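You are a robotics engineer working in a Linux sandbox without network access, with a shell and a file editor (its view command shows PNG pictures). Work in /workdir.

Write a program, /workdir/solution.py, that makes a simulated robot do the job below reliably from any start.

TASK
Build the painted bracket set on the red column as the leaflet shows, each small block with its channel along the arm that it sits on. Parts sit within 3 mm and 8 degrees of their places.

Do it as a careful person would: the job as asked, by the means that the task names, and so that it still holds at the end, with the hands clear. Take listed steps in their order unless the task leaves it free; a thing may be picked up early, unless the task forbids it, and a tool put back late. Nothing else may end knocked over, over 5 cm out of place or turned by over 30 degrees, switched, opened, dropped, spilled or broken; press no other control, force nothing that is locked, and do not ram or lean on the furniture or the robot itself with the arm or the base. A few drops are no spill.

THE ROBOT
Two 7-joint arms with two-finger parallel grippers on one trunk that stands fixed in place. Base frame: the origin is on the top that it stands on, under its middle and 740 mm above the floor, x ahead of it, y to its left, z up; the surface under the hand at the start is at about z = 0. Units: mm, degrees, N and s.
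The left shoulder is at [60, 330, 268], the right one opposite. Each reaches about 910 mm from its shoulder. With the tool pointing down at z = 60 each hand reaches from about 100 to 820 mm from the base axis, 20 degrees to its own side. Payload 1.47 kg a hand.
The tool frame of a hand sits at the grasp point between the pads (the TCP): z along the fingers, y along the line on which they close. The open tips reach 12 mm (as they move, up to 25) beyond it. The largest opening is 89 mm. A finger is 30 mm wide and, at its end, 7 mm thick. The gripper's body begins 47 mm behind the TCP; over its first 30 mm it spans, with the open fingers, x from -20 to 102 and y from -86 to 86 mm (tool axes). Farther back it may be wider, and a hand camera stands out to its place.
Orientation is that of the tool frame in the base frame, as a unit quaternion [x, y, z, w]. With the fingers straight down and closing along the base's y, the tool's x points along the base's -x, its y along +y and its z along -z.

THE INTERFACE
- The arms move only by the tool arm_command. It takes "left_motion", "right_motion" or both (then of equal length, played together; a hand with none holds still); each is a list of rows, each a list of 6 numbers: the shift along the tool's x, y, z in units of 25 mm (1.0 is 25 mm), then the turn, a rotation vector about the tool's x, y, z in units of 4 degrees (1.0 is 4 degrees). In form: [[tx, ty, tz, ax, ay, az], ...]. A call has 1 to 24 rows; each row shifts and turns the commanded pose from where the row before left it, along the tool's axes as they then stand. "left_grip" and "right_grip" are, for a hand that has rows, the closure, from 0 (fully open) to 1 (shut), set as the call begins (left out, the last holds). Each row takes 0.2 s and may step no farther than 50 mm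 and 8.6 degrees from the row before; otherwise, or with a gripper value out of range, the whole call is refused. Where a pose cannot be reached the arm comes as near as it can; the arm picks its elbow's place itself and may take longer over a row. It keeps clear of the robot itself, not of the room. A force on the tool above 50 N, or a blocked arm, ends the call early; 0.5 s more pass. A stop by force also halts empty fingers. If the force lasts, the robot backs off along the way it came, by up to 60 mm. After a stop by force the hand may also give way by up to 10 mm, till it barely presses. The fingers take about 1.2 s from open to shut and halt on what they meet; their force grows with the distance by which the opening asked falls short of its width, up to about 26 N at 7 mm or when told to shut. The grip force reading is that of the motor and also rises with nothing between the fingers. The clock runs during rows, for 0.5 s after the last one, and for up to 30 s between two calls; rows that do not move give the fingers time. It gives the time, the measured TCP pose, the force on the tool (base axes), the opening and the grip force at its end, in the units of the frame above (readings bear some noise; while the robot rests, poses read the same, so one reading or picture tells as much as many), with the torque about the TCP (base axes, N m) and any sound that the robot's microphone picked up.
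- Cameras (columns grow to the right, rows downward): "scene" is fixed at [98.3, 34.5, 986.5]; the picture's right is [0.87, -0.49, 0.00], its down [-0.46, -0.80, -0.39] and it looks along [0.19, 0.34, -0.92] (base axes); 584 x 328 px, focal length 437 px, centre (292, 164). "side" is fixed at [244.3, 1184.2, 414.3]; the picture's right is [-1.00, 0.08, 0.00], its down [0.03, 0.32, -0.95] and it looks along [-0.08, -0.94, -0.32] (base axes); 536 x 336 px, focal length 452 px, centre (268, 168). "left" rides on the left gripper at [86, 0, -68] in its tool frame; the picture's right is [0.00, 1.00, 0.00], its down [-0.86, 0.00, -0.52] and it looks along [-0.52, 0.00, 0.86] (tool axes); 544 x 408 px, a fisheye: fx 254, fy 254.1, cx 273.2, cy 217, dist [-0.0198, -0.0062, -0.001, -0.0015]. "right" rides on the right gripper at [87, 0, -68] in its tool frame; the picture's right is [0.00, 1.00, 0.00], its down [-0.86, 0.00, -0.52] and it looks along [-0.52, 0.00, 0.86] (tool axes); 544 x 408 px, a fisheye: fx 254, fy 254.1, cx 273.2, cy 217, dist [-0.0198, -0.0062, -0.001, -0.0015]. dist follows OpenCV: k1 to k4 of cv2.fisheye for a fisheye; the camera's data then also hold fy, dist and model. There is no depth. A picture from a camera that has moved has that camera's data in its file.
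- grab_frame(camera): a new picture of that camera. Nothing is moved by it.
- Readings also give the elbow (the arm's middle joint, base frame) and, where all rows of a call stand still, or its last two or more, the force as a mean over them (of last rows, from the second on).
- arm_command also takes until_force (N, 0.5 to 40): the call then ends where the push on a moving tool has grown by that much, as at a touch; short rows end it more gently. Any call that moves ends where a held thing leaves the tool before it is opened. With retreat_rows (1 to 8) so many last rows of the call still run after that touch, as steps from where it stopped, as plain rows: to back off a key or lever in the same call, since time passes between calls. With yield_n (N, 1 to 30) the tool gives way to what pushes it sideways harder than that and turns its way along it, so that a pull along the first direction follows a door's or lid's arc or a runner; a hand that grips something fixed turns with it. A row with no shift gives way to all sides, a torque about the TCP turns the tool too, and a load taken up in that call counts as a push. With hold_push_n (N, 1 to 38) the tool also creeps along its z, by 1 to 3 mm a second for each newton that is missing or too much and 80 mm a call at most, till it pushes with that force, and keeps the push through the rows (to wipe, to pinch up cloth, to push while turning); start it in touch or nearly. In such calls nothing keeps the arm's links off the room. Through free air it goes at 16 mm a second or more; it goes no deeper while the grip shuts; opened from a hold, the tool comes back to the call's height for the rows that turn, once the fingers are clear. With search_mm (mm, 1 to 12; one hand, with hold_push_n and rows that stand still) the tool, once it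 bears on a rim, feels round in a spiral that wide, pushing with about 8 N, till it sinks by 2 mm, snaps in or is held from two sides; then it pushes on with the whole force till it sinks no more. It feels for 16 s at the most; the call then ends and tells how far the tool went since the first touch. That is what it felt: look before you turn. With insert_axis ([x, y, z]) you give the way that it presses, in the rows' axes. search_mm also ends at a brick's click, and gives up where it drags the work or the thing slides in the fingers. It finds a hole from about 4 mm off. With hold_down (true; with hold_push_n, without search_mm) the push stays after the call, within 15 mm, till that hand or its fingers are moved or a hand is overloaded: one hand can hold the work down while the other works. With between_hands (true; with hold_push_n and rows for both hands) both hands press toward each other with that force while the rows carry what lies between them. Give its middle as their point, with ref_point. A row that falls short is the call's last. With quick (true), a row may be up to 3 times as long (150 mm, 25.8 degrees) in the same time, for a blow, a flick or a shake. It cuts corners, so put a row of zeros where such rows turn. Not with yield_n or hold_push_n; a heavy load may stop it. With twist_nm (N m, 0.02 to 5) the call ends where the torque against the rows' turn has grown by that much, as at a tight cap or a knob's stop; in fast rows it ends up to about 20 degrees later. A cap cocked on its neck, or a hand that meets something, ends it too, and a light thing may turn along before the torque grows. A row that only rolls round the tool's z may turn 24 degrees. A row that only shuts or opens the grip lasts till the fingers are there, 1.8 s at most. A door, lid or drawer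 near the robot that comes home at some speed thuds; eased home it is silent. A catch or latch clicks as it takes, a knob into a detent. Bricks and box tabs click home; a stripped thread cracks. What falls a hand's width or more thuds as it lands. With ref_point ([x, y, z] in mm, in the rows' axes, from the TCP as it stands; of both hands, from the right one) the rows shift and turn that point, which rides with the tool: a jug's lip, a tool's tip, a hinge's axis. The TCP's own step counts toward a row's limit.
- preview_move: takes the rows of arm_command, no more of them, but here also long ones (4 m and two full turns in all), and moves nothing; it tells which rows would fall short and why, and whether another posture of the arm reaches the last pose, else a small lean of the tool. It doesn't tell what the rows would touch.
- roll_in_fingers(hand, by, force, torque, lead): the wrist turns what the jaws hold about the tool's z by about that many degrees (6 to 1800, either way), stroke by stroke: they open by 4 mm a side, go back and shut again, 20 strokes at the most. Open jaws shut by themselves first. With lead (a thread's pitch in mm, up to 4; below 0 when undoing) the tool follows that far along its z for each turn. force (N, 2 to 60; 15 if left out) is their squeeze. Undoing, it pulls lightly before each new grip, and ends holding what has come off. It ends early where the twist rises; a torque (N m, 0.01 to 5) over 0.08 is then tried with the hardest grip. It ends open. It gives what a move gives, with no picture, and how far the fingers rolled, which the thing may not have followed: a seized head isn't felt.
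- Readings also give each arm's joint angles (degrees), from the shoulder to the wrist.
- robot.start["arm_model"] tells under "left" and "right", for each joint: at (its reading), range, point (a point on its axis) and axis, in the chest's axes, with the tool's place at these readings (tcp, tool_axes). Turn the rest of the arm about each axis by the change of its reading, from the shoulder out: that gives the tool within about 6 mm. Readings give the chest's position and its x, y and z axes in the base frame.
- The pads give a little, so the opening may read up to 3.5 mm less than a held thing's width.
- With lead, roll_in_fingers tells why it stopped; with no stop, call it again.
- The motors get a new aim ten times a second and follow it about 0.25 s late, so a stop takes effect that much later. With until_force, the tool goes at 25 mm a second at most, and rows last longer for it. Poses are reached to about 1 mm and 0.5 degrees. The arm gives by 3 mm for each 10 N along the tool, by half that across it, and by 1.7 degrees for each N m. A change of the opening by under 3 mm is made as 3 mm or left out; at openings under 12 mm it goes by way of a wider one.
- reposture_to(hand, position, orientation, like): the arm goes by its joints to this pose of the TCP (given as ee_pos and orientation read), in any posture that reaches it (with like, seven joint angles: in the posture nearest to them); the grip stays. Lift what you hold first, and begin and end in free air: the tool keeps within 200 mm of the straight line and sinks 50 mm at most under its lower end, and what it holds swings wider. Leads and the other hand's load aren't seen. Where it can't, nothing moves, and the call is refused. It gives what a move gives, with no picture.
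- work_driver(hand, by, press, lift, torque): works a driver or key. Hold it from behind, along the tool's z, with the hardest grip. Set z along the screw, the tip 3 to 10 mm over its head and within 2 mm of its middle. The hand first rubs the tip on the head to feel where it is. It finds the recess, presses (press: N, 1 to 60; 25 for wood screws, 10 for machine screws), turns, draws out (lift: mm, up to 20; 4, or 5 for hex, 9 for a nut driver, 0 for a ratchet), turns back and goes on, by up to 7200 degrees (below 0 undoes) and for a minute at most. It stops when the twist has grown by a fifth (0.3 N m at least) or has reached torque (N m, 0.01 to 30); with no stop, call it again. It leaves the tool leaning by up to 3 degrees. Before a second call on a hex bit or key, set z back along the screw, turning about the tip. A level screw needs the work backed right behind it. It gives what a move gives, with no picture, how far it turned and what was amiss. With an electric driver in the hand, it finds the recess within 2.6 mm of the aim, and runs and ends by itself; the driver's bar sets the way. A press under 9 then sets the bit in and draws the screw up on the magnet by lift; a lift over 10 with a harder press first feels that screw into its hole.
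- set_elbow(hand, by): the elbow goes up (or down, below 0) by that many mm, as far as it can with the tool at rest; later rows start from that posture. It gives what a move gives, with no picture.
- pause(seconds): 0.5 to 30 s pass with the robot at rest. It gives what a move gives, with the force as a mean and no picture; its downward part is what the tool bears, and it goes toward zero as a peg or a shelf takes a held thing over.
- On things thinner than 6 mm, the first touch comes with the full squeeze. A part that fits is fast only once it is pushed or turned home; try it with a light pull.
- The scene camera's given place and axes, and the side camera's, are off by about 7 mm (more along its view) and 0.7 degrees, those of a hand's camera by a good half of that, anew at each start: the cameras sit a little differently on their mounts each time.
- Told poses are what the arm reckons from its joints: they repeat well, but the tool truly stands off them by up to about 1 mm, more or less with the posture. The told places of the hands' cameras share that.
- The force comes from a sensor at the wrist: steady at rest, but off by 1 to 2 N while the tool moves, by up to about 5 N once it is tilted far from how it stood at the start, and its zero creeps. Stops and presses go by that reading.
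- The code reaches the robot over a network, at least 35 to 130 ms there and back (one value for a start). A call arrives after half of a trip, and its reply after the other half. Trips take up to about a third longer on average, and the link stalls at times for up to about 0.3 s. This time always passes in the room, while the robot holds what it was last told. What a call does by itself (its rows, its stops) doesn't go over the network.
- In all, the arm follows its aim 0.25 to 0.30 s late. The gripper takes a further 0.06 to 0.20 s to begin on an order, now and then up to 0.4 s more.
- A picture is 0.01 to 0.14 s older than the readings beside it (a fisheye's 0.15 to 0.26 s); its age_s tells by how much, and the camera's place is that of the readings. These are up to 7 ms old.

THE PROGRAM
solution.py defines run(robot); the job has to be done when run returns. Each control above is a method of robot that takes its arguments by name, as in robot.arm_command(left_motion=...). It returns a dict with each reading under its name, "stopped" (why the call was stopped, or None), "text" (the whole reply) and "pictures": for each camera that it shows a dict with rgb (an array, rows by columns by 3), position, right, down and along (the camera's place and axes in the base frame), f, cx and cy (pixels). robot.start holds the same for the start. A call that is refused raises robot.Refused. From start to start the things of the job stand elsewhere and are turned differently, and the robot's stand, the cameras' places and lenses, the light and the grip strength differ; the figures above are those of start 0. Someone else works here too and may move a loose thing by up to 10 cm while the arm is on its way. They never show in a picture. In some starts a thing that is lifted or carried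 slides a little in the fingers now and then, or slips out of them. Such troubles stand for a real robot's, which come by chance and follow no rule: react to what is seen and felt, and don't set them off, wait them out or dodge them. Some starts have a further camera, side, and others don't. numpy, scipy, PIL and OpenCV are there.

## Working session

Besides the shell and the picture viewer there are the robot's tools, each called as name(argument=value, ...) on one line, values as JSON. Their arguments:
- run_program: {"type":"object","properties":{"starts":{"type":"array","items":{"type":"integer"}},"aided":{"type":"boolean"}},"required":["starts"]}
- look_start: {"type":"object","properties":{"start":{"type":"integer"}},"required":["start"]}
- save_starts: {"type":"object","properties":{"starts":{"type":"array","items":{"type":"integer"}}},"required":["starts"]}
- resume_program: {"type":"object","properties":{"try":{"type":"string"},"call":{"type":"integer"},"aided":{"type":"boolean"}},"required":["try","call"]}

Start 0 reads:
clock: 0.0
left_ee_pos: [370.4, 536.9, 313.5]
left_orientation: [-0.001, 1.0, 0.0, 0.0]
left_force: [0.0, 0.0, 0.0]
left_moment: [0.0, 0.0, 0.0]
left_grip_width: 88.8
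left_grip_force: 0.1
left_joint angles: [-47.7, -21.2, 11.7, 123.4, 4.3, 77.3, 142.3]
left_elbow: [29.0, 279.9, 560.0]
right_ee_pos: [317.7, 43.5, 370.6]
right_orientation: [0.0, 1.0, -0.001, 0.0]
right_force: [0.0, 0.0, 0.0]
right_moment: [0.0, 0.0, 0.0]
right_grip_width: 88.8
right_grip_force: 0.1
right_joint angles: [50.5, -4.2, 4.7, 98.2, 0.3, 86.1, -124.8]
right_elbow: [76.2, -304.0, 563.9]
chest position: [-0.0, -0.1, 268.0]
chest axes: [[1.0, 0.0004, 0.0], [-0.0004, 1.0, 0.0], [0.0, 0.0, 1.0]]
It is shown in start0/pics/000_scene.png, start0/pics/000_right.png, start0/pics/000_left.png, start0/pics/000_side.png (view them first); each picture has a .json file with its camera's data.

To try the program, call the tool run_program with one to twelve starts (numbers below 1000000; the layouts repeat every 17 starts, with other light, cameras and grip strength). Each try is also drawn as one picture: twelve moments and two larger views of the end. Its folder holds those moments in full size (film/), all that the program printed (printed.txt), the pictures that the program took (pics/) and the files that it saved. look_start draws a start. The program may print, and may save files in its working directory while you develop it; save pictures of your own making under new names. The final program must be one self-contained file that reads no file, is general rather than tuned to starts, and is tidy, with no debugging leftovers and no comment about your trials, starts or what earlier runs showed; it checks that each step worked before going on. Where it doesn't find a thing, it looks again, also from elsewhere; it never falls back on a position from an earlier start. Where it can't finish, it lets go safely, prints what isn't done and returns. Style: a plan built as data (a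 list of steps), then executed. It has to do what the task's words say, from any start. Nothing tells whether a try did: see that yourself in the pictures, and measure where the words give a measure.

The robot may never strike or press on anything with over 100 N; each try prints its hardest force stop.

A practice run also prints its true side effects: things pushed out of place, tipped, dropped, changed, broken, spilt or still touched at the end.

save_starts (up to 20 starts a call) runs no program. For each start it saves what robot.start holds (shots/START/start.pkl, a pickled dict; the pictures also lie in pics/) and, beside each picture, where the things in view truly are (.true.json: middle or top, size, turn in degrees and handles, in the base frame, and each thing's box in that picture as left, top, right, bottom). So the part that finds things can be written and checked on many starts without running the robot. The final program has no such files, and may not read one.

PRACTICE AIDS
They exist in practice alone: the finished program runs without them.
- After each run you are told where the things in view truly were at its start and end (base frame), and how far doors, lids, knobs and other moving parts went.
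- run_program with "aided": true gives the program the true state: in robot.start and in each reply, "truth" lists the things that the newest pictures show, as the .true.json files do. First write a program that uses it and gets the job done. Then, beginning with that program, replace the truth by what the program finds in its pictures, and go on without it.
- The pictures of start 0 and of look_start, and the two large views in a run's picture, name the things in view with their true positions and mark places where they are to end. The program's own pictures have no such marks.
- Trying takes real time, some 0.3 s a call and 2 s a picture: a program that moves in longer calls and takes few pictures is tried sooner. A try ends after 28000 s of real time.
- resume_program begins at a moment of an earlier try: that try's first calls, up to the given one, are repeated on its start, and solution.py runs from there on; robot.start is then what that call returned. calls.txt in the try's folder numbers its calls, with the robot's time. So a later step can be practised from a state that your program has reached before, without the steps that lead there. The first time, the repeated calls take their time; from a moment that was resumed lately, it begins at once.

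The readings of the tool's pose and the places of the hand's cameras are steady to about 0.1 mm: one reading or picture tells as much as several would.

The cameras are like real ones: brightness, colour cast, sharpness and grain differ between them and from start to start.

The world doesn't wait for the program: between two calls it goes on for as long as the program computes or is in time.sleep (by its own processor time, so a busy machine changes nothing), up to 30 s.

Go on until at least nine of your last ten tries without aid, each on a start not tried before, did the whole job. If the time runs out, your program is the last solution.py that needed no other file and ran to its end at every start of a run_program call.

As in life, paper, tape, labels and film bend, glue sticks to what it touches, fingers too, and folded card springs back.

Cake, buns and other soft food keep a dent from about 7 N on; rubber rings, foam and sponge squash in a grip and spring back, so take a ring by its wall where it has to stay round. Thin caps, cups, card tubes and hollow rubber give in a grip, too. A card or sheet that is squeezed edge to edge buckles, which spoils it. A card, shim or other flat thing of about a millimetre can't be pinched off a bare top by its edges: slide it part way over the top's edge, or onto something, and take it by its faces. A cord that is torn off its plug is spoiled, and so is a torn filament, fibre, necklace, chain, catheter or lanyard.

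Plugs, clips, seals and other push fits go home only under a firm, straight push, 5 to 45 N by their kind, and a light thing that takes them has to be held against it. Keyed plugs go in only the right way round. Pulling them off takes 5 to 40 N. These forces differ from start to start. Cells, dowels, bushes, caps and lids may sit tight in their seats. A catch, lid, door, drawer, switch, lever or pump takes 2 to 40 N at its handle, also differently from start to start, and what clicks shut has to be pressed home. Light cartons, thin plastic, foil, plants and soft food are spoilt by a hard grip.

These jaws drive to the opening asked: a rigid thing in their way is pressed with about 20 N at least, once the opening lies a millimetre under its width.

```bash
cd /workdir; ls -laR . | head -60; cat start0/pics/*.json; nproc; free -g; python3 -c "import cv2, scipy, numpy; print(cv2.__version__, scipy.__version__, numpy.__version__)"; pip list 2>/dev/null
```

```text
.:
total 16
drwxr-xr-x  4 agent agent 4096 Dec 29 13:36 .
drwxr-xr-x 22 root  root  4096 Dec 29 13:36 ..
drwxr-xr-x  2 agent agent 4096 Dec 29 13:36 pics
drwxr-xr-x  3 agent agent 4096 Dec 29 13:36 start0

./pics:
total 8
drwxr-xr-x 2 agent agent 4096 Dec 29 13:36 .
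drwxr-xr-x 4 agent agent 4096 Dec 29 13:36 ..

./start0:
total 12
drwxr-xr-x 3 agent agent 4096 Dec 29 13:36 .
drwxr-xr-x 4 agent agent 4096 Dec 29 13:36 ..
drwxr-xr-x 2 agent agent 4096 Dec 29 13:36 pics

./start0/pics:
total 1096
drwxr-xr-x 2 agent agent   4096 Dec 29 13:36 .
drwxr-xr-x 3 agent agent   4096 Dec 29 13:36 ..
-rw-r--r-- 1 agent agent    268 Jan  1  1970 000_left.json
-rw-r--r-- 1 agent agent 270595 Jan  1  1970 000_left.png
-rw-r--r-- 1 agent agent    270 Jan  1  1970 000_right.json
-rw-r--r-- 1 agent agent 308197 Jan  1  1970 000_right.png
-rw-r--r-- 1 agent agent    192 Jan  1  1970 000_scene.json
-rw-r--r-- 1 agent agent 247320 Jan  1  1970 000_scene.png
-rw-r--r-- 1 agent agent    196 Jan  1  1970 000_side.json
-rw-r--r-- 1 agent agent 259176 Jan  1  1970 000_side.png
{"position": [283.8, 537.2, 381.4], "right": [-0.0018, 1.0, 0.0002], "down": [0.8561, 0.0014, 0.5168], "along": [0.5168, 0.001, -0.8561], "f": 254.0, "cx": 273.2, "cy": 217.0, "fy": 254.1, "dist": [-0.0198, -0.0062, -0.001, -0.0015], "model": "fisheye", "age_s": 0.17}{"position": [231.4, 44.7, 438.2], "right": [-0.0004, 1.0, -0.0026], "down": [0.8561, 0.0016, 0.5168], "along": [0.5168, -0.002, -0.8561], "f": 254.0, "cx": 273.2, "cy": 217.0, "fy": 254.1, "dist": [-0.0198, -0.0062, -0.001, -0.0015], "model": "fisheye", "age_s": 0.165}{"position": [98.3, 34.5, 986.5], "right": [0.8694, -0.494, 0.0], "down": [-0.4551, -0.8009, -0.3892], "along": [0.1923, 0.3384, -0.9211], "f": 436.7, "cx": 292.0, "cy": 164.0, "age_s": 0.104}{"position": [244.3, 1184.2, 414.3], "right": [-0.9968, 0.0801, 0.0], "down": [0.0258, 0.3212, -0.9467], "along": [-0.0758, -0.9436, -0.3223], "f": 452.3, "cx": 268.0, "cy": 168.0, "age_s": 0.102}2
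               total        used        free      shared  buff/cache   available
Mem:               3           0           3           0           0           3
Swap:              0           0           0
4.12.0 1.16.1 2.3.5
```

View /workdir/start0/pics/000_scene.png

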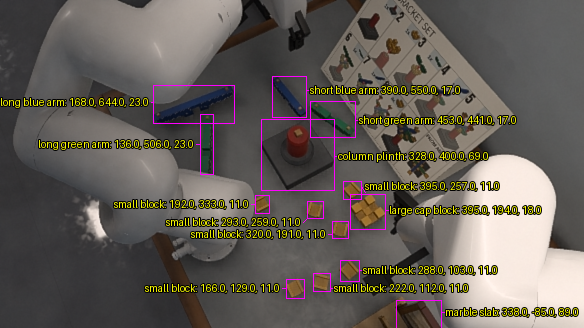

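View /workdir/start0/pics/000_right.png

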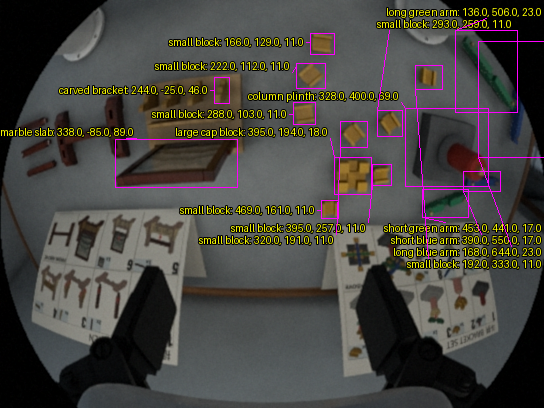

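View /workdir/start0/pics/000_left.png

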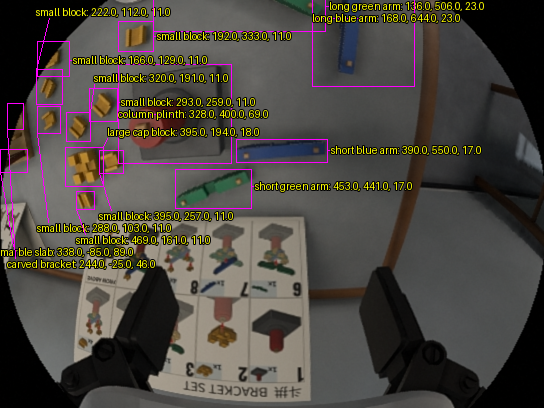

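View /workdir/start0/pics/000_side.png

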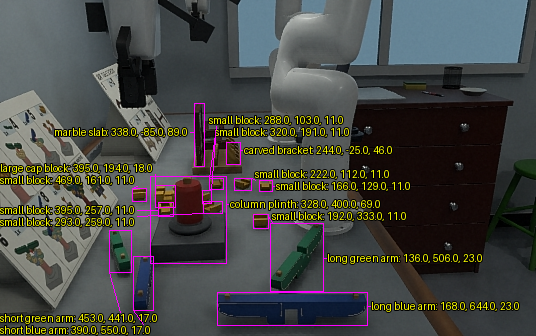

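save_starts(starts=[0,1,2,3,4,5,6,7,8,9,10,11,12,13,14,15,16])

```text
shots/0: start.pkl, pics/000_scene.true.json, pics/000_right.true.json, pics/000_left.true.json, pics/000_side.true.json
shots/1: start.pkl, pics/000_scene.true.json, pics/000_right.true.json, pics/000_left.true.json, pics/000_side.true.json
shots/2: start.pkl, pics/000_scene.true.json, pics/000_right.true.json, pics/000_left.true.json, pics/000_side.true.json
shots/3: start.pkl, pics/000_scene.true.json, pics/000_right.true.json, pics/000_left.true.json, pics/000_side.true.json
shots/4: start.pkl, pics/000_scene.true.json, pics/000_right.true.json, pics/000_left.true.json, pics/000_side.true.json
shots/5: start.pkl, pics/000_scene.true.json, pics/000_right.true.json, pics/000_left.true.json, pics/000_side.true.json
shots/6: start.pkl, pics/000_scene.true.json, pics/000_right.true.json, pics/000_left.true.json, pics/000_side.true.json
shots/7: start.pkl, pics/000_scene.true.json, pics/000_right.true.json, pics/000_left.true.json, pics/000_side.true.json
shots/8: start.pkl, pics/000_scene.true.json, pics/000_right.true.json, pics/000_left.true.json, pics/000_side.true.json
shots/9: start.pkl, pics/000_scene.true.json, pics/000_right.true.json, pics/000_left.true.json, pics/000_side.true.json
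shots/10: start.pkl, pics/000_scene.true.json, pics/000_right.true.json, pics/000_left.true.json, pics/000_side.true.json
shots/11: start.pkl, pics/000_scene.true.json, pics/000_right.true.json, pics/000_left.true.json, pics/000_side.true.json
shots/12: start.pkl, pics/000_scene.true.json, pics/000_right.true.json, pics/000_left.true.json, pics/000_side.true.json
shots/13: start.pkl, pics/000_scene.true.json, pics/000_right.true.json, pics/000_left.true.json, pics/000_side.true.json
shots/14: start.pkl, pics/000_scene.true.json, pics/000_right.true.json, pics/000_left.true.json, pics/000_side.true.json
shots/15: start.pkl, pics/000_scene.true.json, pics/000_right.true.json, pics/000_left.true.json, pics/000_side.true.json
shots/16: start.pkl, pics/000_scene.true.json, pics/000_right.true.json, pics/000_left.true.json, pics/000_side.true.json
```

```bash
cd /workdir; ls -R shots/0; cat shots/0/pics/000_scene.true.json; echo; python3 -c "
import pickle
s=pickle.load(open('shots/0/start.pkl','rb'))
for k,v in s.items():
    if k=='pictures':
        for c,p in v.items(): print(c,{a:(b if a!='rgb' else b.shape) for a,b in p.items()})
    else: print(k,repr(v))
"
```

```text
shots/0:
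pics
start.pkl

shots/0/pics:
000_left.json
000_left.png
000_left.true.json
000_right.json
000_right.png
000_right.true.json
000_scene.json
000_scene.png
000_scene.true.json
000_side.json
000_side.png
000_side.true.json
{"time_s": 0.0, "things": [{"name": "column plinth", "centre": [328.0, 400.0, 69.0], "size": [130.0, 130.0, 137.0], "yaw": -90.0, "tilt": 0, "foot_top_z": [0.0, 137.0], "box": [261, 119, 334, 190]}, {"name": "large cap block", "centre": [395.0, 194.0, 18.0], "size": [56.0, 56.0, 35.0], "yaw": -87.0, "tilt": 0, "foot_top_z": [0.0, 35.0], "box": [350, 194, 385, 229]}, {"name": "short green arm", "centre": [453.0, 441.0, 17.0], "size": [128.0, 18.0, 33.0], "yaw": -69.0, "tilt": 0, "foot_top_z": [0.0, 33.0], "box": [310, 101, 355, 137]}, {"name": "short blue arm", "centre": [390.0, 550.0, 17.0], "size": [128.0, 18.0, 33.0], "yaw": 95.0, "tilt": 0, "foot_top_z": [0.0, 33.0], "box": [272, 76, 306, 117]}, {"name": "small block", "centre": [395.0, 257.0, 11.0], "size": [30.0, 30.0, 21.0], "yaw": -81.0, "tilt": 0, "foot_top_z": [0.0, 21.0], "box": [343, 181, 361, 199]}, {"name": "small block", "centre": [166.0, 129.0, 11.0], "size": [30.0, 30.0, 21.0], "yaw": -93.0, "tilt": 0, "foot_top_z": [0.0, 21.0], "box": [286, 279, 304, 298]}, {"name": "small block", "centre": [293.0, 259.0, 11.0], "size": [30.0, 30.0, 21.0], "yaw": 43.0, "tilt": 0, "foot_top_z": [0.0, 21.0], "box": [307, 201, 323, 218]}, {"name": "small block", "centre": [222.0, 112.0, 11.0], "size": [30.0, 30.0, 21.0], "yaw": -45.0, "tilt": 0, "foot_top_z": [0.0, 21.0], "box": [313, 273, 330, 291]}, {"name": "long green arm", "centre": [136.0, 506.0, 23.0], "size": [208.0, 18.0, 45.0], "yaw": 61.0, "tilt": 0, "foot_top_z": [0.0, 45.0], "box": [200, 114, 213, 174]}, {"name": "long blue arm", "centre": [168.0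, 644.0, 23.0], "size": [208.0, 18.0, 45.0], "yaw": 175.0, "tilt": 0, "foot_top_z": [0.0, 45.0], "box": [153, 85, 234, 123]}, {"name": "small block", "centre": [192.0, 333.0, 11.0], "size": [30.0, 30.0, 21.0], "yaw": 178.0, "tilt": 0, "foot_top_z": [0.0, 21.0], "box": [255, 195, 269, 213]}, {"name": "small block", "centre": [320.0, 191.0, 11.0], "size": [30.0, 30.0, 21.0], "yaw": 45.0, "tilt": 0, "foot_top_z": [0.0, 21.0], "box": [332, 221, 348, 238]}, {"name": "small block", "centre": [288.0, 103.0, 11.0], "size": [30.0, 30.0, 21.0], "yaw": 100.0, "tilt": 0, "foot_top_z": [0.0, 21.0], "box": [340, 260, 359, 281]}, {"name": "small block", "centre": [469.0, 161.0, 11.0], "size": [30.0, 30.0, 21.0], "yaw": 6.0, "tilt": 0, "foot_top_z": [0.0, 21.0]}, {"name": "marble slab", "centre": [338.0, -85.0, 89.0], "size": [147.0, 14.0, 165.0], "yaw": -90.0, "tilt": 0, "foot_top_z": [6.0, 171.0], "box": [396, 300, 441, 328]}, {"name": "carved bracket", "centre": [244.0, -25.0, 46.0], "size": [36.0, 8.0, 77.0], "yaw": -180.0, "tilt": 0, "foot_top_z": [7.0, 84.0]}]}
stopped None
text 'clock: 0.0\nleft_ee_pos: [370.4, 536.9, 313.5]\nleft_orientation: [-0.001, 1.0, 0.0, 0.0]\nleft_force: [0.0, 0.0, 0.0]\nleft_moment: [0.0, 0.0, 0.0]\nleft_grip_width: 88.8\nleft_grip_force: 0.1\nleft_joint angles: [-47.7, -21.2, 11.7, 123.4, 4.3, 77.3, 142.3]\nleft_elbow: [29.0, 279.9, 560.0]\nright_ee_pos: [317.7, 43.5, 370.6]\nright_orientation: [0.0, 1.0, -0.001, 0.0]\nright_force: [0.0, 0.0, 0.0]\nright_moment: [0.0, 0.0, 0.0]\nright_grip_width: 88.8\nright_grip_force: 0.1\nright_joint angles: [50.5, -4.2, 4.7, 98.2, 0.3, 86.1, -124.8]\nright_elbow: [76.2, -304.0, 563.9]\nchest position: [-0.0, -0.1, 268.0]\nchest axes: [[1.0, 0.0004, 0.0], [-0.0004, 1.0, 0.0], [0.0, 0.0, 1.0]]'
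clock 0.0
left_ee_pos [370.4, 536.9, 313.5]
left_orientation [-0.001, 1.0, 0.0, 0.0]
left_force [0.0, 0.0, 0.0]
left_moment [0.0, 0.0, 0.0]
left_grip_width 88.8
left_grip_force 0.1
left_joint angles [-47.7, -21.2, 11.7, 123.4, 4.3, 77.3, 142.3]
left_elbow [29.0, 279.9, 560.0]
right_ee_pos [317.7, 43.5, 370.6]
right_orientation [0.0, 1.0, -0.001, 0.0]
right_force [0.0, 0.0, 0.0]
right_moment [0.0, 0.0, 0.0]
right_grip_width 88.8
right_grip_force 0.1
right_joint angles [50.5, -4.2, 4.7, 98.2, 0.3, 86.1, -124.8]
right_elbow [76.2, -304.0, 563.9]
chest position [-0.0, -0.1, 268.0]
chest axes [[1.0, 0.0004, 0.0], [-0.0004, 1.0, 0.0], [0.0, 0.0, 1.0]]
scene {'position': array([ 98.3,  34.5, 986.5]), 'right': array([ 0.8694, -0.494 ,  0.    ]), 'down': array([-0.4551, -0.8009, -0.3892]), 'along': array([ 0.1923,  0.3384, -0.9211]), 'f': 436.7, 'cx': 292.0, 'cy': 164.0, 'age_s': 0.104, 'rgb': (328, 584, 3)}
right {'position': array([231.4,  44.7, 438.2]), 'right': array([-4.0e-04,  1.0e+00, -2.6e-03]), 'down': array([0.8561, 0.0016, 0.5168]), 'along': array([ 0.5168, -0.002 , -0.8561]), 'f': 254.0, 'cx': 273.2, 'cy': 217.0, 'fy': 254.1, 'dist': array([-0.0198, -0.0062, -0.001 , -0.0015]), 'model': 'fisheye', 'age_s': 0.165, 'rgb': (408, 544, 3)}
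left {'position': array([283.8, 537.2, 381.4]), 'right': array([-1.8e-03,  1.0e+00,  2.0e-04]), 'down': array([0.8561, 0.0014, 0.5168]), 'along': array([ 0.5168,  0.001 , -0.8561]), 'f': 254.0, 'cx': 273.2, 'cy': 217.0, 'fy': 254.1, 'dist': array([-0.0198, -0.0062, -0.001 , -0.0015]), 'model': 'fisheye', 'age_s': 0.17, 'rgb': (408, 544, 3)}
side {'position': array([ 244.3, 1184.2,  414.3]), 'right': array([-0.9968,  0.0801,  0.    ]), 'down': array([ 0.0258,  0.3212, -0.9467]), 'along': array([-0.0758, -0.9436, -0.3223]), 'f': 452.3, 'cx': 268.0, 'cy': 168.0, 'age_s': 0.102, 'rgb': (336, 536, 3)}
arm_model {'left': {'at': [-47.7, -21.16, 11.7, 123.43, 4.29, 77.34, 142.32], 'range': [[-175.0, 175.0], [-116.0, 118.0], [-175.0, 175.0], [-3.0, 181.0], [-175.0, 175.0], [-95.0, 178.0], [-175.0, 175.0]], 'point': [[60.0, 330.0, 0.0], [60.0, 330.0, 0.0], [-11.2, 251.8, 273.3], [29.0, 280.1, 291.8], [310.3, 490.3, 292.3], [310.3, 490.3, 292.3], [370.4, 536.8, 195.4]], 'axis': [[0.0, 0.0, -1.0], [-0.7397, 0.673, 0.0], [0.2429, 0.267, -0.9326], [-0.5971, 0.7988, 0.0732], [-0.7719, -0.597, 0.2187], [-0.6118, 0.7911, 0.0002], [-0.0002, -0.0004, 1.0]], 'slides': [False, False, False, False, False, False, False], 'tcp': [370.4, 536.9, 45.6], 'tool_axes': [[-1.0, -0.0006, -0.0002], [-0.0006, 1.0, 0.0004], [0.0002, 0.0004, -1.0]]}, 'right': {'at': [50.46, -4.2, 4.74, 98.17, 0.27, 86.12, -124.77], 'range': [[-175.0, 175.0], [-116.0, 118.0], [-175.0, 175.0], [-3.0, 181.0], [-175.0, 175.0], [-95.0, 178.0], [-175.0, 175.0]], 'point': [[60.0, -330.0, 0.0], [60.0, -330.0, 0.0], [46.3, -346.5, 292.2], [76.2, -303.5, 296.1], [274.1, -18.4, 349.6], [274.1, -18.4, 349.6], [317.5, 43.8, 252.4]], 'axis': [[0.0, 0.0, 1.0], [-0.7712, 0.6366, 0.0], [-0.0466, -0.0565, 0.9973], [-0.821, 0.5709, -0.006],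 [0.5699, 0.8188, -0.0695], [-0.8208, 0.5712, -0.0013], [0.0, -0.0023, -1.0]], 'slides': [False, False, False, False, False, False, False], 'tcp': [317.5, 43.4, 102.6], 'tool_axes': [[-1.0, 0.001, 0.0], [0.001, 1.0, -0.0023], [0.0, -0.0023, -1.0]]}}
```

```bash
cd /workdir; mkdir -p v; python3 -c "
import json,glob,pickle
for s in range(17):
    st=pickle.load(open(f'shots/{s}/start.pkl','rb'))
    print('== start',s,'L',st['left_ee_pos'],'R',st['right_ee_pos'],st['chest position'],list(st['pictures']), 'scene',st['pictures']['scene']['position'], st['pictures']['scene']['along'],st['pictures']['scene']['rgb'].shape, st['pictures']['left']['rgb'].shape, st['pictures']['left']['f'])
    T=json.load(open(f'shots/{s}/pics/000_scene.true.json'))['things']
    for t in T: print('   ',t['name'],t['centre'],t['size'],t['yaw'],t['tilt'], 'box' in t)
"; python3 -c "
from PIL import Image
ims=[Image.open(f'/workdir/shots/{s}/pics/000_scene.png') for s in range(17)]
print([i.size for i in ims])
for k in range(2):
    W=Image.new('RGB',(584*3,328*3))
    for j,i in enumerate(ims[k*9:k*9+9]): W.paste(i,((j%3)*584,(j//3)*328))
    W.save(f'/workdir/v/scenes{k}.png')
"
```

```text
== start 0 L [370.4, 536.9, 313.5] R [317.7, 43.5, 370.6] [-0.0, -0.1, 268.0] ['scene', 'right', 'left', 'side'] scene [ 98.3  34.5 986.5] [ 0.1923  0.3384 -0.9211] (328, 584, 3) (408, 544, 3) 254.0
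    column plinth [328.0, 400.0, 69.0] [130.0, 130.0, 137.0] -90.0 0 True
    large cap block [395.0, 194.0, 18.0] [56.0, 56.0, 35.0] -87.0 0 True
    short green arm [453.0, 441.0, 17.0] [128.0, 18.0, 33.0] -69.0 0 True
    short blue arm [390.0, 550.0, 17.0] [128.0, 18.0, 33.0] 95.0 0 True
    small block [395.0, 257.0, 11.0] [30.0, 30.0, 21.0] -81.0 0 True
    small block [166.0, 129.0, 11.0] [30.0, 30.0, 21.0] -93.0 0 True
    small block [293.0, 259.0, 11.0] [30.0, 30.0, 21.0] 43.0 0 True
    small block [222.0, 112.0, 11.0] [30.0, 30.0, 21.0] -45.0 0 True
    long green arm [136.0, 506.0, 23.0] [208.0, 18.0, 45.0] 61.0 0 True
    long blue arm [168.0, 644.0, 23.0] [208.0, 18.0, 45.0] 175.0 0 True
    small block [192.0, 333.0, 11.0] [30.0, 30.0, 21.0] 178.0 0 True
    small block [320.0, 191.0, 11.0] [30.0, 30.0, 21.0] 45.0 0 True
    small block [288.0, 103.0, 11.0] [30.0, 30.0, 21.0] 100.0 0 True
    small block [469.0, 161.0, 11.0] [30.0, 30.0, 21.0] 6.0 0 False
    marble slab [338.0, -85.0, 89.0] [147.0, 14.0, 165.0] -90.0 0 True
    carved bracket [244.0, -25.0, 46.0] [36.0, 8.0, 77.0] -180.0 0 False
== start 1 L [367.6, 491.9, 324.1] R [461.0, 40.0, 345.0] [0.0, -0.1, 268.0] ['scene', 'right', 'left', 'side'] scene [ 493.8  276.4 1089.9] [-0.2061  0.211  -0.9555] (328, 584, 3) (408, 544, 3) 254.0
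    column plinth [324.0, 486.0, 69.0] [130.0, 130.0, 137.0] -92.0 0 True
    large cap block [355.0, 337.0, 18.0] [56.0, 56.0, 35.0] 56.0 0 True
    short green arm [209.0, 447.0, 17.0] [128.0, 18.0, 33.0] 76.0 0 True
    short blue arm [442.0, 679.0, 17.0] [128.0, 18.0, 33.0] 43.0 0 True
    small block [432.0, 532.0, 11.0] [30.0, 30.0, 21.0] -112.0 0 True
    small block [378.0, 255.0, 11.0] [30.0, 30.0, 21.0] 123.0 0 True
    small block [123.0, 464.0, 11.0] [30.0, 30.0, 21.0] 155.0 0 True
    small block [119.0, 178.0, 11.0] [30.0, 30.0, 21.0] 122.0 0 True
    long green arm [135.0, 628.0, 23.0] [208.0, 18.0, 45.0] 138.0 0 False
    long blue arm [331.0, 776.0, 23.0] [208.0, 18.0, 45.0] -96.0 0 True
    small block [430.0, 370.0, 11.0] [30.0, 30.0, 21.0] 106.0 0 True
    small block [143.0, 252.0, 11.0] [30.0, 30.0, 21.0] 77.0 0 True
    small block [376.0, 197.0, 11.0] [30.0, 30.0, 21.0] -94.0 0 True
    small block [474.0, 199.0, 11.0] [30.0, 30.0, 21.0] 2.0 0 True
    marble slab [338.0, 15.0, 89.0] [147.0, 14.0, 165.0] -90.0 0 True
    leaflet [625.0, 519.0, 133.0] [420.0, 193.0, 265.0] -90.0 0 True
== start 2 L [389.2, 430.7, 335.4] R [493.7, 16.6, 296.9] [0.1, -0.1, 268.0] ['scene', 'right', 'left', 'side'] scene [  31.4  157.6 1039.8] [ 0.2377  0.0084 -0.9713] (328, 584, 3) (408, 544, 3) 254.0
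    column plinth [324.0, 66.0, 69.0] [130.0, 130.0, 137.0] -15.0 0 True
    large cap block [153.0, -139.0, 18.0] [56.0, 56.0, 35.0] -4.0 0 True
    short green arm [377.0, 291.0, 17.0] [128.0, 18.0, 33.0] -90.0 0 True
    short blue arm [203.0, 154.0, 17.0] [128.0, 18.0, 33.0] -92.0 0 True
    small block [210.0, 34.0, 11.0] [30.0, 30.0, 21.0] -80.0 0 True
    small block [473.0, 128.0, 11.0] [30.0, 30.0, 21.0] 10.0 0 True
    small block [440.0, 14.0, 11.0] [30.0, 30.0, 21.0] -74.0 0 True
    small block [114.0, 158.0, 11.0] [30.0, 30.0, 21.0] -177.0 0 True
    long green arm [235.0, 357.0, 23.0] [208.0, 18.0, 45.0] 90.0 0 True
    long blue arm [511.0, 418.0, 23.0] [208.0, 18.0, 45.0] 26.0 0 True
    small block [354.0, -218.0, 11.0] [30.0, 30.0, 21.0] 144.0 0 True
    small block [121.0, 32.0, 11.0] [30.0, 30.0, 21.0] 160.0 0 True
    small block [317.0, 231.0, 11.0] [30.0, 30.0, 21.0] -177.0 0 True
    small block [472.0, -108.0, 11.0] [30.0, 30.0, 21.0] -173.0 0 True
    leaflet [607.0, 104.0, 133.0] [420.0, 193.0, 265.0] -91.0 0 True
== start 3 L [425.6, 181.3, 306.8] R [431.6, -169.0, 266.4] [0.1, -0.2, 268.1] ['scene', 'right', 'left', 'side'] scene [ 175.2   35.9 1015.1] [ 0.1361 -0.045  -0.9897] (328, 584, 3) (408, 544, 3) 254.0
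    column plinth [408.0, -78.0, 69.0] [130.0, 130.0, 137.0] -168.0 0 True
    large cap block [254.0, 19.0, 18.0] [56.0, 56.0, 35.0] 57.0 0 True
    short green arm [164.0, 179.0, 17.0] [128.0, 18.0, 33.0] 106.0 0 True
    short blue arm [418.0, 179.0, 17.0] [128.0, 18.0, 33.0] 73.0 0 True
    small block [155.0, 69.0, 11.0] [30.0, 30.0, 21.0] -111.0 0 True
    small block [304.0, -340.0, 11.0] [30.0, 30.0, 21.0] -169.0 0 True
    small block [262.0, -82.0, 11.0] [30.0, 30.0, 21.0] 110.0 0 True
    small block [245.0, -173.0, 11.0] [30.0, 30.0, 21.0] -59.0 0 True
    long green arm [271.0, 210.0, 23.0] [208.0, 18.0, 45.0] 74.0 0 True
    long blue arm [353.0, 203.0, 23.0] [208.0, 18.0, 45.0] -89.0 0 True
    small block [203.0, -73.0, 11.0] [30.0, 30.0, 21.0] 39.0 0 True
    small block [339.0, -247.0, 11.0] [30.0, 30.0, 21.0] 64.0 0 True
    small block [107.0, -11.0, 11.0] [30.0, 30.0, 21.0] 145.0 0 True
    small block [444.0, -235.0, 11.0] [30.0, 30.0, 21.0] 19.0 0 True
    leaflet [612.0, 1.0, 133.0] [420.0, 193.0, 265.0] -90.0 0 True
    marble slab [338.0, -485.0, 89.0] [147.0, 14.0, 165.0] -90.0 0 True
== start 4 L [400.8, 231.5, 323.4] R [490.4, -90.5, 281.4] [0.1, -0.0, 267.8] ['scene', 'right', 'left', 'side'] scene [  20.5 -142.2 1016.7] [ 0.3069  0.214  -0.9274] (328, 584, 3) (408, 544, 3) 254.0
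    column plinth [377.0, 55.0, 69.0] [130.0, 130.0, 137.0] -177.0 0 True
    large cap block [299.0, 189.0, 18.0] [56.0, 56.0, 35.0] 17.0 0 True
    short green arm [175.0, 125.0, 17.0] [128.0, 18.0, 33.0] -145.0 0 True
    short blue arm [382.0, 247.0, 17.0] [128.0, 18.0, 33.0] 87.0 0 True
    small block [460.0, -85.0, 11.0] [30.0, 30.0, 21.0] 10.0 0 True
    small block [456.0, -237.0, 11.0] [30.0, 30.0, 21.0] 162.0 0 True
    small block [267.0, -24.0, 11.0] [30.0, 30.0, 21.0] -149.0 0 True
    small block [86.0, -52.0, 11.0] [30.0, 30.0, 21.0] 39.0 0 True
    long green arm [235.0, 366.0, 23.0] [208.0, 18.0, 45.0] -127.0 0 True
    long blue arm [480.0, 213.0, 23.0] [208.0, 18.0, 45.0] 93.0 0 True
    small block [334.0, -68.0, 11.0] [30.0, 30.0, 21.0] 124.0 0 True
    small block [363.0, -126.0, 11.0] [30.0, 30.0, 21.0] -67.0 0 True
    small block [304.0, -197.0, 11.0] [30.0, 30.0, 21.0] -48.0 0 True
    small block [128.0, 43.0, 11.0] [30.0, 30.0, 21.0] -101.0 0 True
    leaflet [613.0, 27.0, 133.0] [420.0, 193.0, 265.0] -91.0 0 True
    marble slab [338.0, -385.0, 89.0] [147.0, 14.0, 165.0] -90.0 0 True
== start 5 L [443.2, 462.7, 282.5] R [462.8, -1.6, 273.3] [0.1, -0.2, 267.9] ['scene', 'right', 'left', 'side'] scene [ 178.9   63.4 1074.7] [ 0.1358  0.0741 -0.988 ] (328, 584, 3) (408, 544, 3) 254.0
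    column plinth [364.0, 198.0, 69.0] [130.0, 130.0, 137.0] 7.0 0 True
    large cap block [285.0, 3.0, 18.0] [56.0, 56.0, 35.0] 0.0 0 True
    short green arm [311.0, 467.0, 17.0] [128.0, 18.0, 33.0] -82.0 0 True
    short blue arm [427.0, 374.0, 17.0] [128.0, 18.0, 33.0] -90.0 0 True
    small block [297.0, -122.0, 11.0] [30.0, 30.0, 21.0] 148.0 0 True
    small block [122.0, 175.0, 11.0] [30.0, 30.0, 21.0] -104.0 0 True
    small block [504.0, -149.0, 11.0] [30.0, 30.0, 21.0] -42.0 0 True
    small block [147.0, -126.0, 11.0] [30.0, 30.0, 21.0] -144.0 0 True
    long green arm [178.0, 455.0, 23.0] [208.0, 18.0, 45.0] -36.0 0 True
    long blue arm [376.0, 440.0, 23.0] [208.0, 18.0, 45.0] -92.0 0 True
    small block [202.0, 133.0, 11.0] [30.0, 30.0, 21.0] 145.0 0 True
    small block [134.0, 20.0, 11.0] [30.0, 30.0, 21.0] 67.0 0 True
    small block [277.0, 67.0, 11.0] [30.0, 30.0, 21.0] -115.0 0 True
    small block [416.0, -23.0, 11.0] [30.0, 30.0, 21.0] -119.0 0 True
    leaflet [576.0, 171.0, 133.0] [420.0, 193.0, 265.0] -95.0 0 True
    marble slab [338.0, -285.0, 89.0] [147.0, 14.0, 165.0] -90.0 0 True
== start 6 L [344.7, 185.9, 347.2] R [379.9, -95.6, 361.3] [-0.2, 0.0, 268.1] ['scene', 'right', 'left', 'side'] scene [-28.9 109.2 987.8] [ 0.3134 -0.1071 -0.9436] (328, 584, 3) (408, 544, 3) 254.0
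    column plinth [232.0, 16.0, 69.0] [130.0, 130.0, 137.0] 13.0 0 True
    large cap block [420.0, -188.0, 18.0] [56.0, 56.0, 35.0] -179.0 0 True
    short green arm [264.0, 249.0, 17.0] [128.0, 18.0, 33.0] 86.0 0 True
    short blue arm [554.0, 225.0, 17.0] [128.0, 18.0, 33.0] -132.0 0 True
    small block [458.0, 15.0, 11.0] [30.0, 30.0, 21.0] -51.0 0 True
    small block [225.0, -276.0, 11.0] [30.0, 30.0, 21.0] 0.0 0 True
    small block [241.0, -141.0, 11.0] [30.0, 30.0, 21.0] -166.0 0 True
    small block [411.0, -261.0, 11.0] [30.0, 30.0, 21.0] -68.0 0 True
    long green arm [89.0, 148.0, 23.0] [208.0, 18.0, 45.0] -84.0 0 True
    long blue arm [356.0, 168.0, 23.0] [208.0, 18.0, 45.0] 102.0 0 True
    small block [470.0, -321.0, 11.0] [30.0, 30.0, 21.0] 65.0 0 True
    small block [336.0, -101.0, 11.0] [30.0, 30.0, 21.0] -117.0 0 True
    small block [432.0, -102.0, 11.0] [30.0, 30.0, 21.0] -85.0 0 True
    small block [341.0, -229.0, 11.0] [30.0, 30.0, 21.0] -58.0 0 True
    leaflet [620.0, -71.0, 133.0] [420.0, 193.0, 265.0] -91.0 0 True
== start 7 L [68.3, 730.7, 373.0] R [462.7, 12.7, 360.0] [-0.2, -0.0, 267.9] ['scene', 'right', 'left', 'side'] scene [ 341.   187.9 1094.3] [-0.0209  0.274  -0.9615] (328, 584, 3) (408, 544, 3) 254.0
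    column plinth [322.0, 501.0, 69.0] [130.0, 130.0, 137.0] -107.0 0 True
    large cap block [505.0, 278.0, 18.0] [56.0, 56.0, 35.0] 147.0 0 True
    short green arm [251.0, 679.0, 17.0] [128.0, 18.0, 33.0] 104.0 0 True
    short blue arm [465.0, 626.0, 17.0] [128.0, 18.0, 33.0] -92.0 0 True
    small block [101.0, 483.0, 11.0] [30.0, 30.0, 21.0] 71.0 0 True
    small block [325.0, 293.0, 11.0] [30.0, 30.0, 21.0] 27.0 0 True
    small block [156.0, 279.0, 11.0] [30.0, 30.0, 21.0] 148.0 0 True
    small block [159.0, 375.0, 11.0] [30.0, 30.0, 21.0] 145.0 0 True
    long green arm [84.0, 645.0, 23.0] [208.0, 18.0, 45.0] -123.0 0 True
    long blue arm [385.0, 703.0, 23.0] [208.0, 18.0, 45.0] -106.0 0 True
    small block [263.0, 371.0, 11.0] [30.0, 30.0, 21.0] 2.0 0 True
    small block [194.0, 556.0, 11.0] [30.0, 30.0, 21.0] 9.0 0 True
    small block [406.0, 221.0, 11.0] [30.0, 30.0, 21.0] 159.0 0 True
    small block [287.0, 157.0, 11.0] [30.0, 30.0, 21.0] -40.0 0 True
    marble slab [338.0, 15.0, 89.0] [147.0, 14.0, 165.0] -90.0 0 True
    leaflet [567.0, -220.0, 133.0] [420.0, 193.0, 265.0] -90.0 0 False
== start 8 L [399.4, 233.6, 320.9] R [376.1, -110.9, 349.3] [0.1, -0.0, 268.1] ['scene', 'right', 'left', 'side'] scene [  37.9    2.8 1086.3] [ 0.2329  0.0101 -0.9724] (328, 584, 3) (408, 544, 3) 254.0
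    column plinth [382.0, 7.0, 69.0] [130.0, 130.0, 137.0] -82.0 0 True
    large cap block [502.0, -322.0, 18.0] [56.0, 56.0, 35.0] 150.0 0 True
    short green arm [186.0, 221.0, 17.0] [128.0, 18.0, 33.0] 122.0 0 True
    short blue arm [428.0, 171.0, 17.0] [128.0, 18.0, 33.0] 6.0 0 True
    small block [322.0, -260.0, 11.0] [30.0, 30.0, 21.0] 174.0 0 True
    small block [215.0, -15.0, 11.0] [30.0, 30.0, 21.0] -68.0 0 True
    small block [268.0, -74.0, 11.0] [30.0, 30.0, 21.0] 99.0 0 True
    small block [410.0, -248.0, 11.0] [30.0, 30.0, 21.0] -155.0 0 True
    long green arm [255.0, 283.0, 23.0] [208.0, 18.0, 45.0] -89.0 0 True
    long blue arm [325.0, 256.0, 23.0] [208.0, 18.0, 45.0] 95.0 0 True
    small block [141.0, -56.0, 11.0] [30.0, 30.0, 21.0] 77.0 0 True
    small block [375.0, -182.0, 11.0] [30.0, 30.0, 21.0] 13.0 0 True
    small block [291.0, -177.0, 11.0] [30.0, 30.0, 21.0] -33.0 0 True
    small block [294.0, -354.0, 11.0] [30.0, 30.0, 21.0] 168.0 0 True
    leaflet [602.0, 0.0, 133.0] [420.0, 193.0, 265.0] -90.0 0 True
== start 9 L [443.9, 133.6, 263.0] R [424.4, -184.3, 290.4] [-0.0, -0.1, 268.0] ['scene', 'right', 'left', 'side'] scene [  73.7  118.4 1041.8] [ 0.1553 -0.1877 -0.9699] (328, 584, 3) (408, 544, 3) 254.0
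    column plinth [317.0, -26.0, 69.0] [130.0, 130.0, 137.0] -90.0 0 True
    large cap block [452.0, -105.0, 18.0] [56.0, 56.0, 35.0] -4.0 0 True
    short green arm [212.0, 180.0, 17.0] [128.0, 18.0, 33.0] -82.0 0 True
    short blue arm [451.0, 81.0, 17.0] [128.0, 18.0, 33.0] 69.0 0 True
    small block [421.0, -25.0, 11.0] [30.0, 30.0, 21.0] 149.0 0 True
    small block [571.0, -242.0, 11.0] [30.0, 30.0, 21.0] -132.0 0 False
    small block [198.0, -181.0, 11.0] [30.0, 30.0, 21.0] 53.0 0 True
    small block [159.0, -62.0, 11.0] [30.0, 30.0, 21.0] 120.0 0 True
    long green arm [301.0, 197.0, 23.0] [208.0, 18.0, 45.0] -87.0 0 True
    long blue arm [361.0, 176.0, 23.0] [208.0, 18.0, 45.0] -98.0 0 True
    small block [500.0, -250.0, 11.0] [30.0, 30.0, 21.0] 66.0 0 True
    small block [422.0, -234.0, 11.0] [30.0, 30.0, 21.0] -135.0 0 True
    small block [343.0, -194.0, 11.0] [30.0, 30.0, 21.0] 45.0 0 True
    small block [266.0, -329.0, 11.0] [30.0, 30.0, 21.0] 145.0 0 True
    leaflet [606.0, 32.0, 133.0] [420.0, 193.0, 265.0] -90.0 0 True
    marble slab [338.0, -485.0, 89.0] [147.0, 14.0, 165.0] -90.0 0 True
== start 10 L [340.9, 191.1, 360.2] R [438.5, -146.6, 295.3] [0.2, 0.1, 268.1] ['scene', 'right', 'left', 'side'] scene [ 122.3  -74.9 1034.8] [ 0.0823  0.0234 -0.9963] (328, 584, 3) (408, 544, 3) 254.0
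    column plinth [277.0, -17.0, 69.0] [130.0, 130.0, 137.0] 101.0 0 True
    large cap block [221.0, -199.0, 18.0] [56.0, 56.0, 35.0] -170.0 0 True
    short green arm [442.0, -12.0, 17.0] [128.0, 18.0, 33.0] -39.0 0 True
    short blue arm [457.0, 195.0, 17.0] [128.0, 18.0, 33.0] -122.0 0 True
    small block [278.0, -284.0, 11.0] [30.0, 30.0, 21.0] -42.0 0 True
    small block [94.0, 39.0, 11.0] [30.0, 30.0, 21.0] -123.0 0 True
    small block [110.0, -118.0, 11.0] [30.0, 30.0, 21.0] 116.0 0 True
    small block [110.0, -20.0, 11.0] [30.0, 30.0, 21.0] 63.0 0 True
    long green arm [191.0, 154.0, 23.0] [208.0, 18.0, 45.0] -7.0 0 True
    long blue arm [358.0, 184.0, 23.0] [208.0, 18.0, 45.0] -103.0 0 True
    small block [320.0, -340.0, 11.0] [30.0, 30.0, 21.0] -93.0 0 True
    small block [484.0, -133.0, 11.0] [30.0, 30.0, 21.0] 86.0 0 True
    small block [342.0, -161.0, 11.0] [30.0, 30.0, 21.0] 56.0 0 True
    small block [468.0, -207.0, 11.0] [30.0, 30.0, 21.0] -119.0 0 True
    leaflet [626.0, -23.0, 133.0] [420.0, 193.0, 265.0] -90.0 0 True
    marble slab [338.0, -485.0, 89.0] [147.0, 14.0, 165.0] -90.0 0 True
== start 11 L [67.5, 730.2, 364.5] R [455.9, 80.9, 268.5] [0.3, 0.1, 268.1] ['scene', 'right', 'left', 'side'] scene [ 555.   482.5 1015.7] [-0.3273 -0.0853 -0.941 ] (328, 584, 3) (408, 544, 3) 254.0
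    column plinth [282.0, 394.0, 69.0] [130.0, 130.0, 137.0] -94.0 0 True
    large cap block [383.0, 256.0, 18.0] [56.0, 56.0, 35.0] -102.0 0 True
    short green arm [153.0, 632.0, 17.0] [128.0, 18.0, 33.0] 145.0 0 True
    short blue arm [418.0, 647.0, 17.0] [128.0, 18.0, 33.0] -81.0 0 True
    small block [432.0, 397.0, 11.0] [30.0, 30.0, 21.0] -99.0 0 True
    small block [109.0, 428.0, 11.0] [30.0, 30.0, 21.0] -83.0 0 True
    small block [410.0, 71.0, 11.0] [30.0, 30.0, 21.0] 97.0 0 True
    small block [410.0, 160.0, 11.0] [30.0, 30.0, 21.0] -38.0 0 True
    long green arm [174.0, 529.0, 23.0] [208.0, 18.0, 45.0] 15.0 0 True
    long blue arm [331.0, 634.0, 23.0] [208.0, 18.0, 45.0] -100.0 0 True
    small block [107.0, 196.0, 11.0] [30.0, 30.0, 21.0] -92.0 0 True
    small block [232.0, 198.0, 11.0] [30.0, 30.0, 21.0] -67.0 0 True
    small block [466.0, 273.0, 11.0] [30.0, 30.0, 21.0] 43.0 0 True
    small block [166.0, 216.0, 11.0] [30.0, 30.0, 21.0] -111.0 0 True
    marble slab [338.0, -85.0, 89.0] [147.0, 14.0, 165.0] -90.0 0 True
    carved bracket [244.0, -25.0, 46.0] [36.0, 8.0, 77.0] 180.0 0 True
== start 12 L [379.9, 96.7, 303.4] R [421.7, -190.3, 276.5] [0.1, 0.0, 268.0] ['scene', 'right', 'left', 'side'] scene [ -38.9  -96.7 1032.9] [ 0.3202  0.0617 -0.9453] (328, 584, 3) (408, 544, 3) 254.0
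    column plinth [274.0, 9.0, 69.0] [130.0, 130.0, 137.0] 113.0 0 True
    large cap block [350.0, -194.0, 18.0] [56.0, 56.0, 35.0] -63.0 0 True
    short green arm [310.0, 250.0, 17.0] [128.0, 18.0, 33.0] -90.0 0 True
    short blue arm [419.0, 204.0, 17.0] [128.0, 18.0, 33.0] -64.0 0 True
    small block [210.0, 160.0, 11.0] [30.0, 30.0, 21.0] 73.0 0 True
    small block [570.0, -320.0, 11.0] [30.0, 30.0, 21.0] 68.0 0 True
    small block [447.0, -281.0, 11.0] [30.0, 30.0, 21.0] 58.0 0 True
    small block [441.0, -220.0, 11.0] [30.0, 30.0, 21.0] -147.0 0 True
    long green arm [114.0, 72.0, 23.0] [208.0, 18.0, 45.0] -73.0 0 True
    long blue arm [438.0, 14.0, 23.0] [208.0, 18.0, 45.0] 73.0 0 True
    small block [371.0, -289.0, 11.0] [30.0, 30.0, 21.0] 136.0 0 True
    small block [84.0, -227.0, 11.0] [30.0, 30.0, 21.0] 176.0 0 True
    small block [221.0, -118.0, 11.0] [30.0, 30.0, 21.0] -14.0 0 True
    small block [224.0, -251.0, 11.0] [30.0, 30.0, 21.0] 84.0 0 True
    leaflet [605.0, 46.0, 133.0] [420.0, 193.0, 265.0] -91.0 0 True
    marble slab [338.0, -485.0, 89.0] [147.0, 14.0, 165.0] -90.0 0 True
== start 13 L [366.4, 137.8, 343.4] R [416.2, -203.5, 290.4] [-0.0, 0.0, 267.9] ['scene', 'right', 'left', 'side'] scene [ -82.6   66.3 1029.1] [ 0.3643 -0.0681 -0.9288] (328, 584, 3) (408, 544, 3) 254.0
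    column plinth [333.0, 15.0, 69.0] [130.0, 130.0, 137.0] -6.0 0 True
    large cap block [342.0, -115.0, 18.0] [56.0, 56.0, 35.0] 53.0 0 True
    short green arm [76.0, 117.0, 17.0] [128.0, 18.0, 33.0] -72.0 0 True
    short blue arm [459.0, 321.0, 17.0] [128.0, 18.0, 33.0] 128.0 0 True
    small block [411.0, -206.0, 11.0] [30.0, 30.0, 21.0] -12.0 0 True
    small block [170.0, -186.0, 11.0] [30.0, 30.0, 21.0] 68.0 0 True
    small block [212.0, -320.0, 11.0] [30.0, 30.0, 21.0] -67.0 0 True
    small block [377.0, -279.0, 11.0] [30.0, 30.0, 21.0] -115.0 0 True
    long green arm [182.0, 9.0, 23.0] [208.0, 18.0, 45.0] 66.0 0 True
    long blue arm [304.0, 262.0, 23.0] [208.0, 18.0, 45.0] 145.0 0 True
    small block [232.0, -201.0, 11.0] [30.0, 30.0, 21.0] 32.0 0 True
    small block [453.0, 106.0, 11.0] [30.0, 30.0, 21.0] -30.0 0 True
    small block [386.0, -346.0, 11.0] [30.0, 30.0, 21.0] 157.0 0 True
    small block [472.0, -298.0, 11.0] [30.0, 30.0, 21.0] 139.0 0 True
    leaflet [602.0, 0.0, 133.0] [420.0, 193.0, 265.0] -90.0 0 True
    marble slab [338.0, -485.0, 89.0] [147.0, 14.0, 165.0] -90.0 0 True
== start 14 L [430.9, 438.5, 272.7] R [460.5, -40.2, 353.0] [0.1, -0.2, 268.0] ['scene', 'right', 'left', 'side'] scene [  72.    49.5 1035.1] [ 0.2354  0.0362 -0.9712] (328, 584, 3) (408, 544, 3) 254.0
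    column plinth [375.0, 150.0, 69.0] [130.0, 130.0, 137.0] -133.0 0 True
    large cap block [154.0, -1.0, 18.0] [56.0, 56.0, 35.0] -126.0 0 True
    short green arm [314.0, 405.0, 17.0] [128.0, 18.0, 33.0] -87.0 0 True
    short blue arm [344.0, 298.0, 17.0] [128.0, 18.0, 33.0] -169.0 0 True
    small block [255.0, -23.0, 11.0] [30.0, 30.0, 21.0] 92.0 0 True
    small block [118.0, -161.0, 11.0] [30.0, 30.0, 21.0] -66.0 0 True
    small block [324.0, -146.0, 11.0] [30.0, 30.0, 21.0] 169.0 0 True
    small block [445.0, 355.0, 11.0] [30.0, 30.0, 21.0] 176.0 0 True
    long green arm [188.0, 261.0, 23.0] [208.0, 18.0, 45.0] 60.0 0 True
    long blue arm [367.0, 509.0, 23.0] [208.0, 18.0, 45.0] -7.0 0 True
    small block [153.0, 126.0, 11.0] [30.0, 30.0, 21.0] -90.0 0 True
    small block [421.0, -46.0, 11.0] [30.0, 30.0, 21.0] 146.0 0 True
    small block [492.0, -140.0, 11.0] [30.0, 30.0, 21.0] -98.0 0 True
    small block [151.0, -80.0, 11.0] [30.0, 30.0, 21.0] 71.0 0 True
    leaflet [609.0, 206.0, 133.0] [420.0, 193.0, 265.0] -88.0 0 True
    marble slab [338.0, -285.0, 89.0] [147.0, 14.0, 165.0] -90.0 0 True
== start 15 L [68.0, 730.3, 314.6] R [462.2, 7.3, 322.6] [0.0, -0.0, 268.0] ['scene', 'right', 'left', 'side'] scene [  41.   712.3 1115.1] [ 0.1684 -0.3971 -0.9022] (328, 584, 3) (408, 544, 3) 254.0
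    column plinth [328.0, 400.0, 69.0] [130.0, 130.0, 137.0] -90.0 0 True
    large cap block [376.0, 236.0, 18.0] [56.0, 56.0, 35.0] -153.0 0 True
    short green arm [465.0, 704.0, 17.0] [128.0, 18.0, 33.0] -100.0 0 True
    short blue arm [24.0, 519.0, 17.0] [128.0, 18.0, 33.0] 97.0 0 True
    small block [431.0, 442.0, 11.0] [30.0, 30.0, 21.0] -72.0 0 True
    small block [474.0, 43.0, 11.0] [30.0, 30.0, 21.0] -54.0 0 True
    small block [289.0, 297.0, 11.0] [30.0, 30.0, 21.0] 80.0 0 True
    small block [207.0, 364.0, 11.0] [30.0, 30.0, 21.0] 114.0 0 True
    long green arm [223.0, 512.0, 23.0] [208.0, 18.0, 45.0] -95.0 0 True
    long blue arm [345.0, 584.0, 23.0] [208.0, 18.0, 45.0] -122.0 0 True
    small block [236.0, 235.0, 11.0] [30.0, 30.0, 21.0] 174.0 0 True
    small block [146.0, 165.0, 11.0] [30.0, 30.0, 21.0] 15.0 0 False
    small block [295.0, 87.0, 11.0] [30.0, 30.0, 21.0] 142.0 0 True
    small block [301.0, 172.0, 11.0] [30.0, 30.0, 21.0] -32.0 0 True
    marble slab [338.0, -85.0, 89.0] [147.0, 14.0, 165.0] -90.0 0 True
    carved panel [292.0, -85.0, 25.0] [147.0, 8.0, 38.0] -90.0 0 True
== start 16 L [369.4, 390.3, 370.0] R [456.0, 81.0, 264.0] [-0.1, 0.0, 268.0] ['scene', 'right', 'left', 'side'] scene [ 259.7   15.  1064.7] [ 0.0272  0.2516 -0.9675] (328, 584, 3) (408, 544, 3) 254.0
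    column plinth [328.0, 350.0, 69.0] [130.0, 130.0, 137.0] -90.0 0 True
    large cap block [399.0, 45.0, 18.0] [56.0, 56.0, 35.0] 2.0 0 True
    short green arm [290.0, 588.0, 17.0] [128.0, 18.0, 33.0] -92.0 0 True
    short blue arm [442.0, 466.0, 17.0] [128.0, 18.0, 33.0] 89.0 0 True
    small block [321.0, 467.0, 11.0] [30.0, 30.0, 21.0] -105.0 0 True
    small block [183.0, 265.0, 11.0] [30.0, 30.0, 21.0] 90.0 0 True
    small block [190.0, 392.0, 11.0] [30.0, 30.0, 21.0] -101.0 0 True
    small block [451.0, -41.0, 11.0] [30.0, 30.0, 21.0] -75.0 0 True
    long green arm [161.0, 524.0, 23.0] [208.0, 18.0, 45.0] -32.0 0 True
    long blue arm [384.0, 536.0, 23.0] [208.0, 18.0, 45.0] -86.0 0 True
    small block [316.0, 184.0, 11.0] [30.0, 30.0, 21.0] -19.0 0 True
    small block [435.0, 297.0, 11.0] [30.0, 30.0, 21.0] -81.0 0 True
    small block [349.0, 246.0, 11.0] [30.0, 30.0, 21.0] 171.0 0 True
    small block [232.0, 48.0, 11.0] [30.0, 30.0, 21.0] -6.0 0 True
    leaflet [582.0, 285.0, 133.0] [420.0, 193.0, 265.0] -92.0 0 True
    marble slab [338.0, -135.0, 89.0] [147.0, 14.0, 165.0] -90.0 0 True
[(584, 328), (584, 328), (584, 328), (584, 328), (584, 328), (584, 328), (584, 328), (584, 328), (584, 328), (584, 328), (584, 328), (584, 328), (584, 328), (584, 328), (584, 328), (584, 328), (584, 328)]
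```

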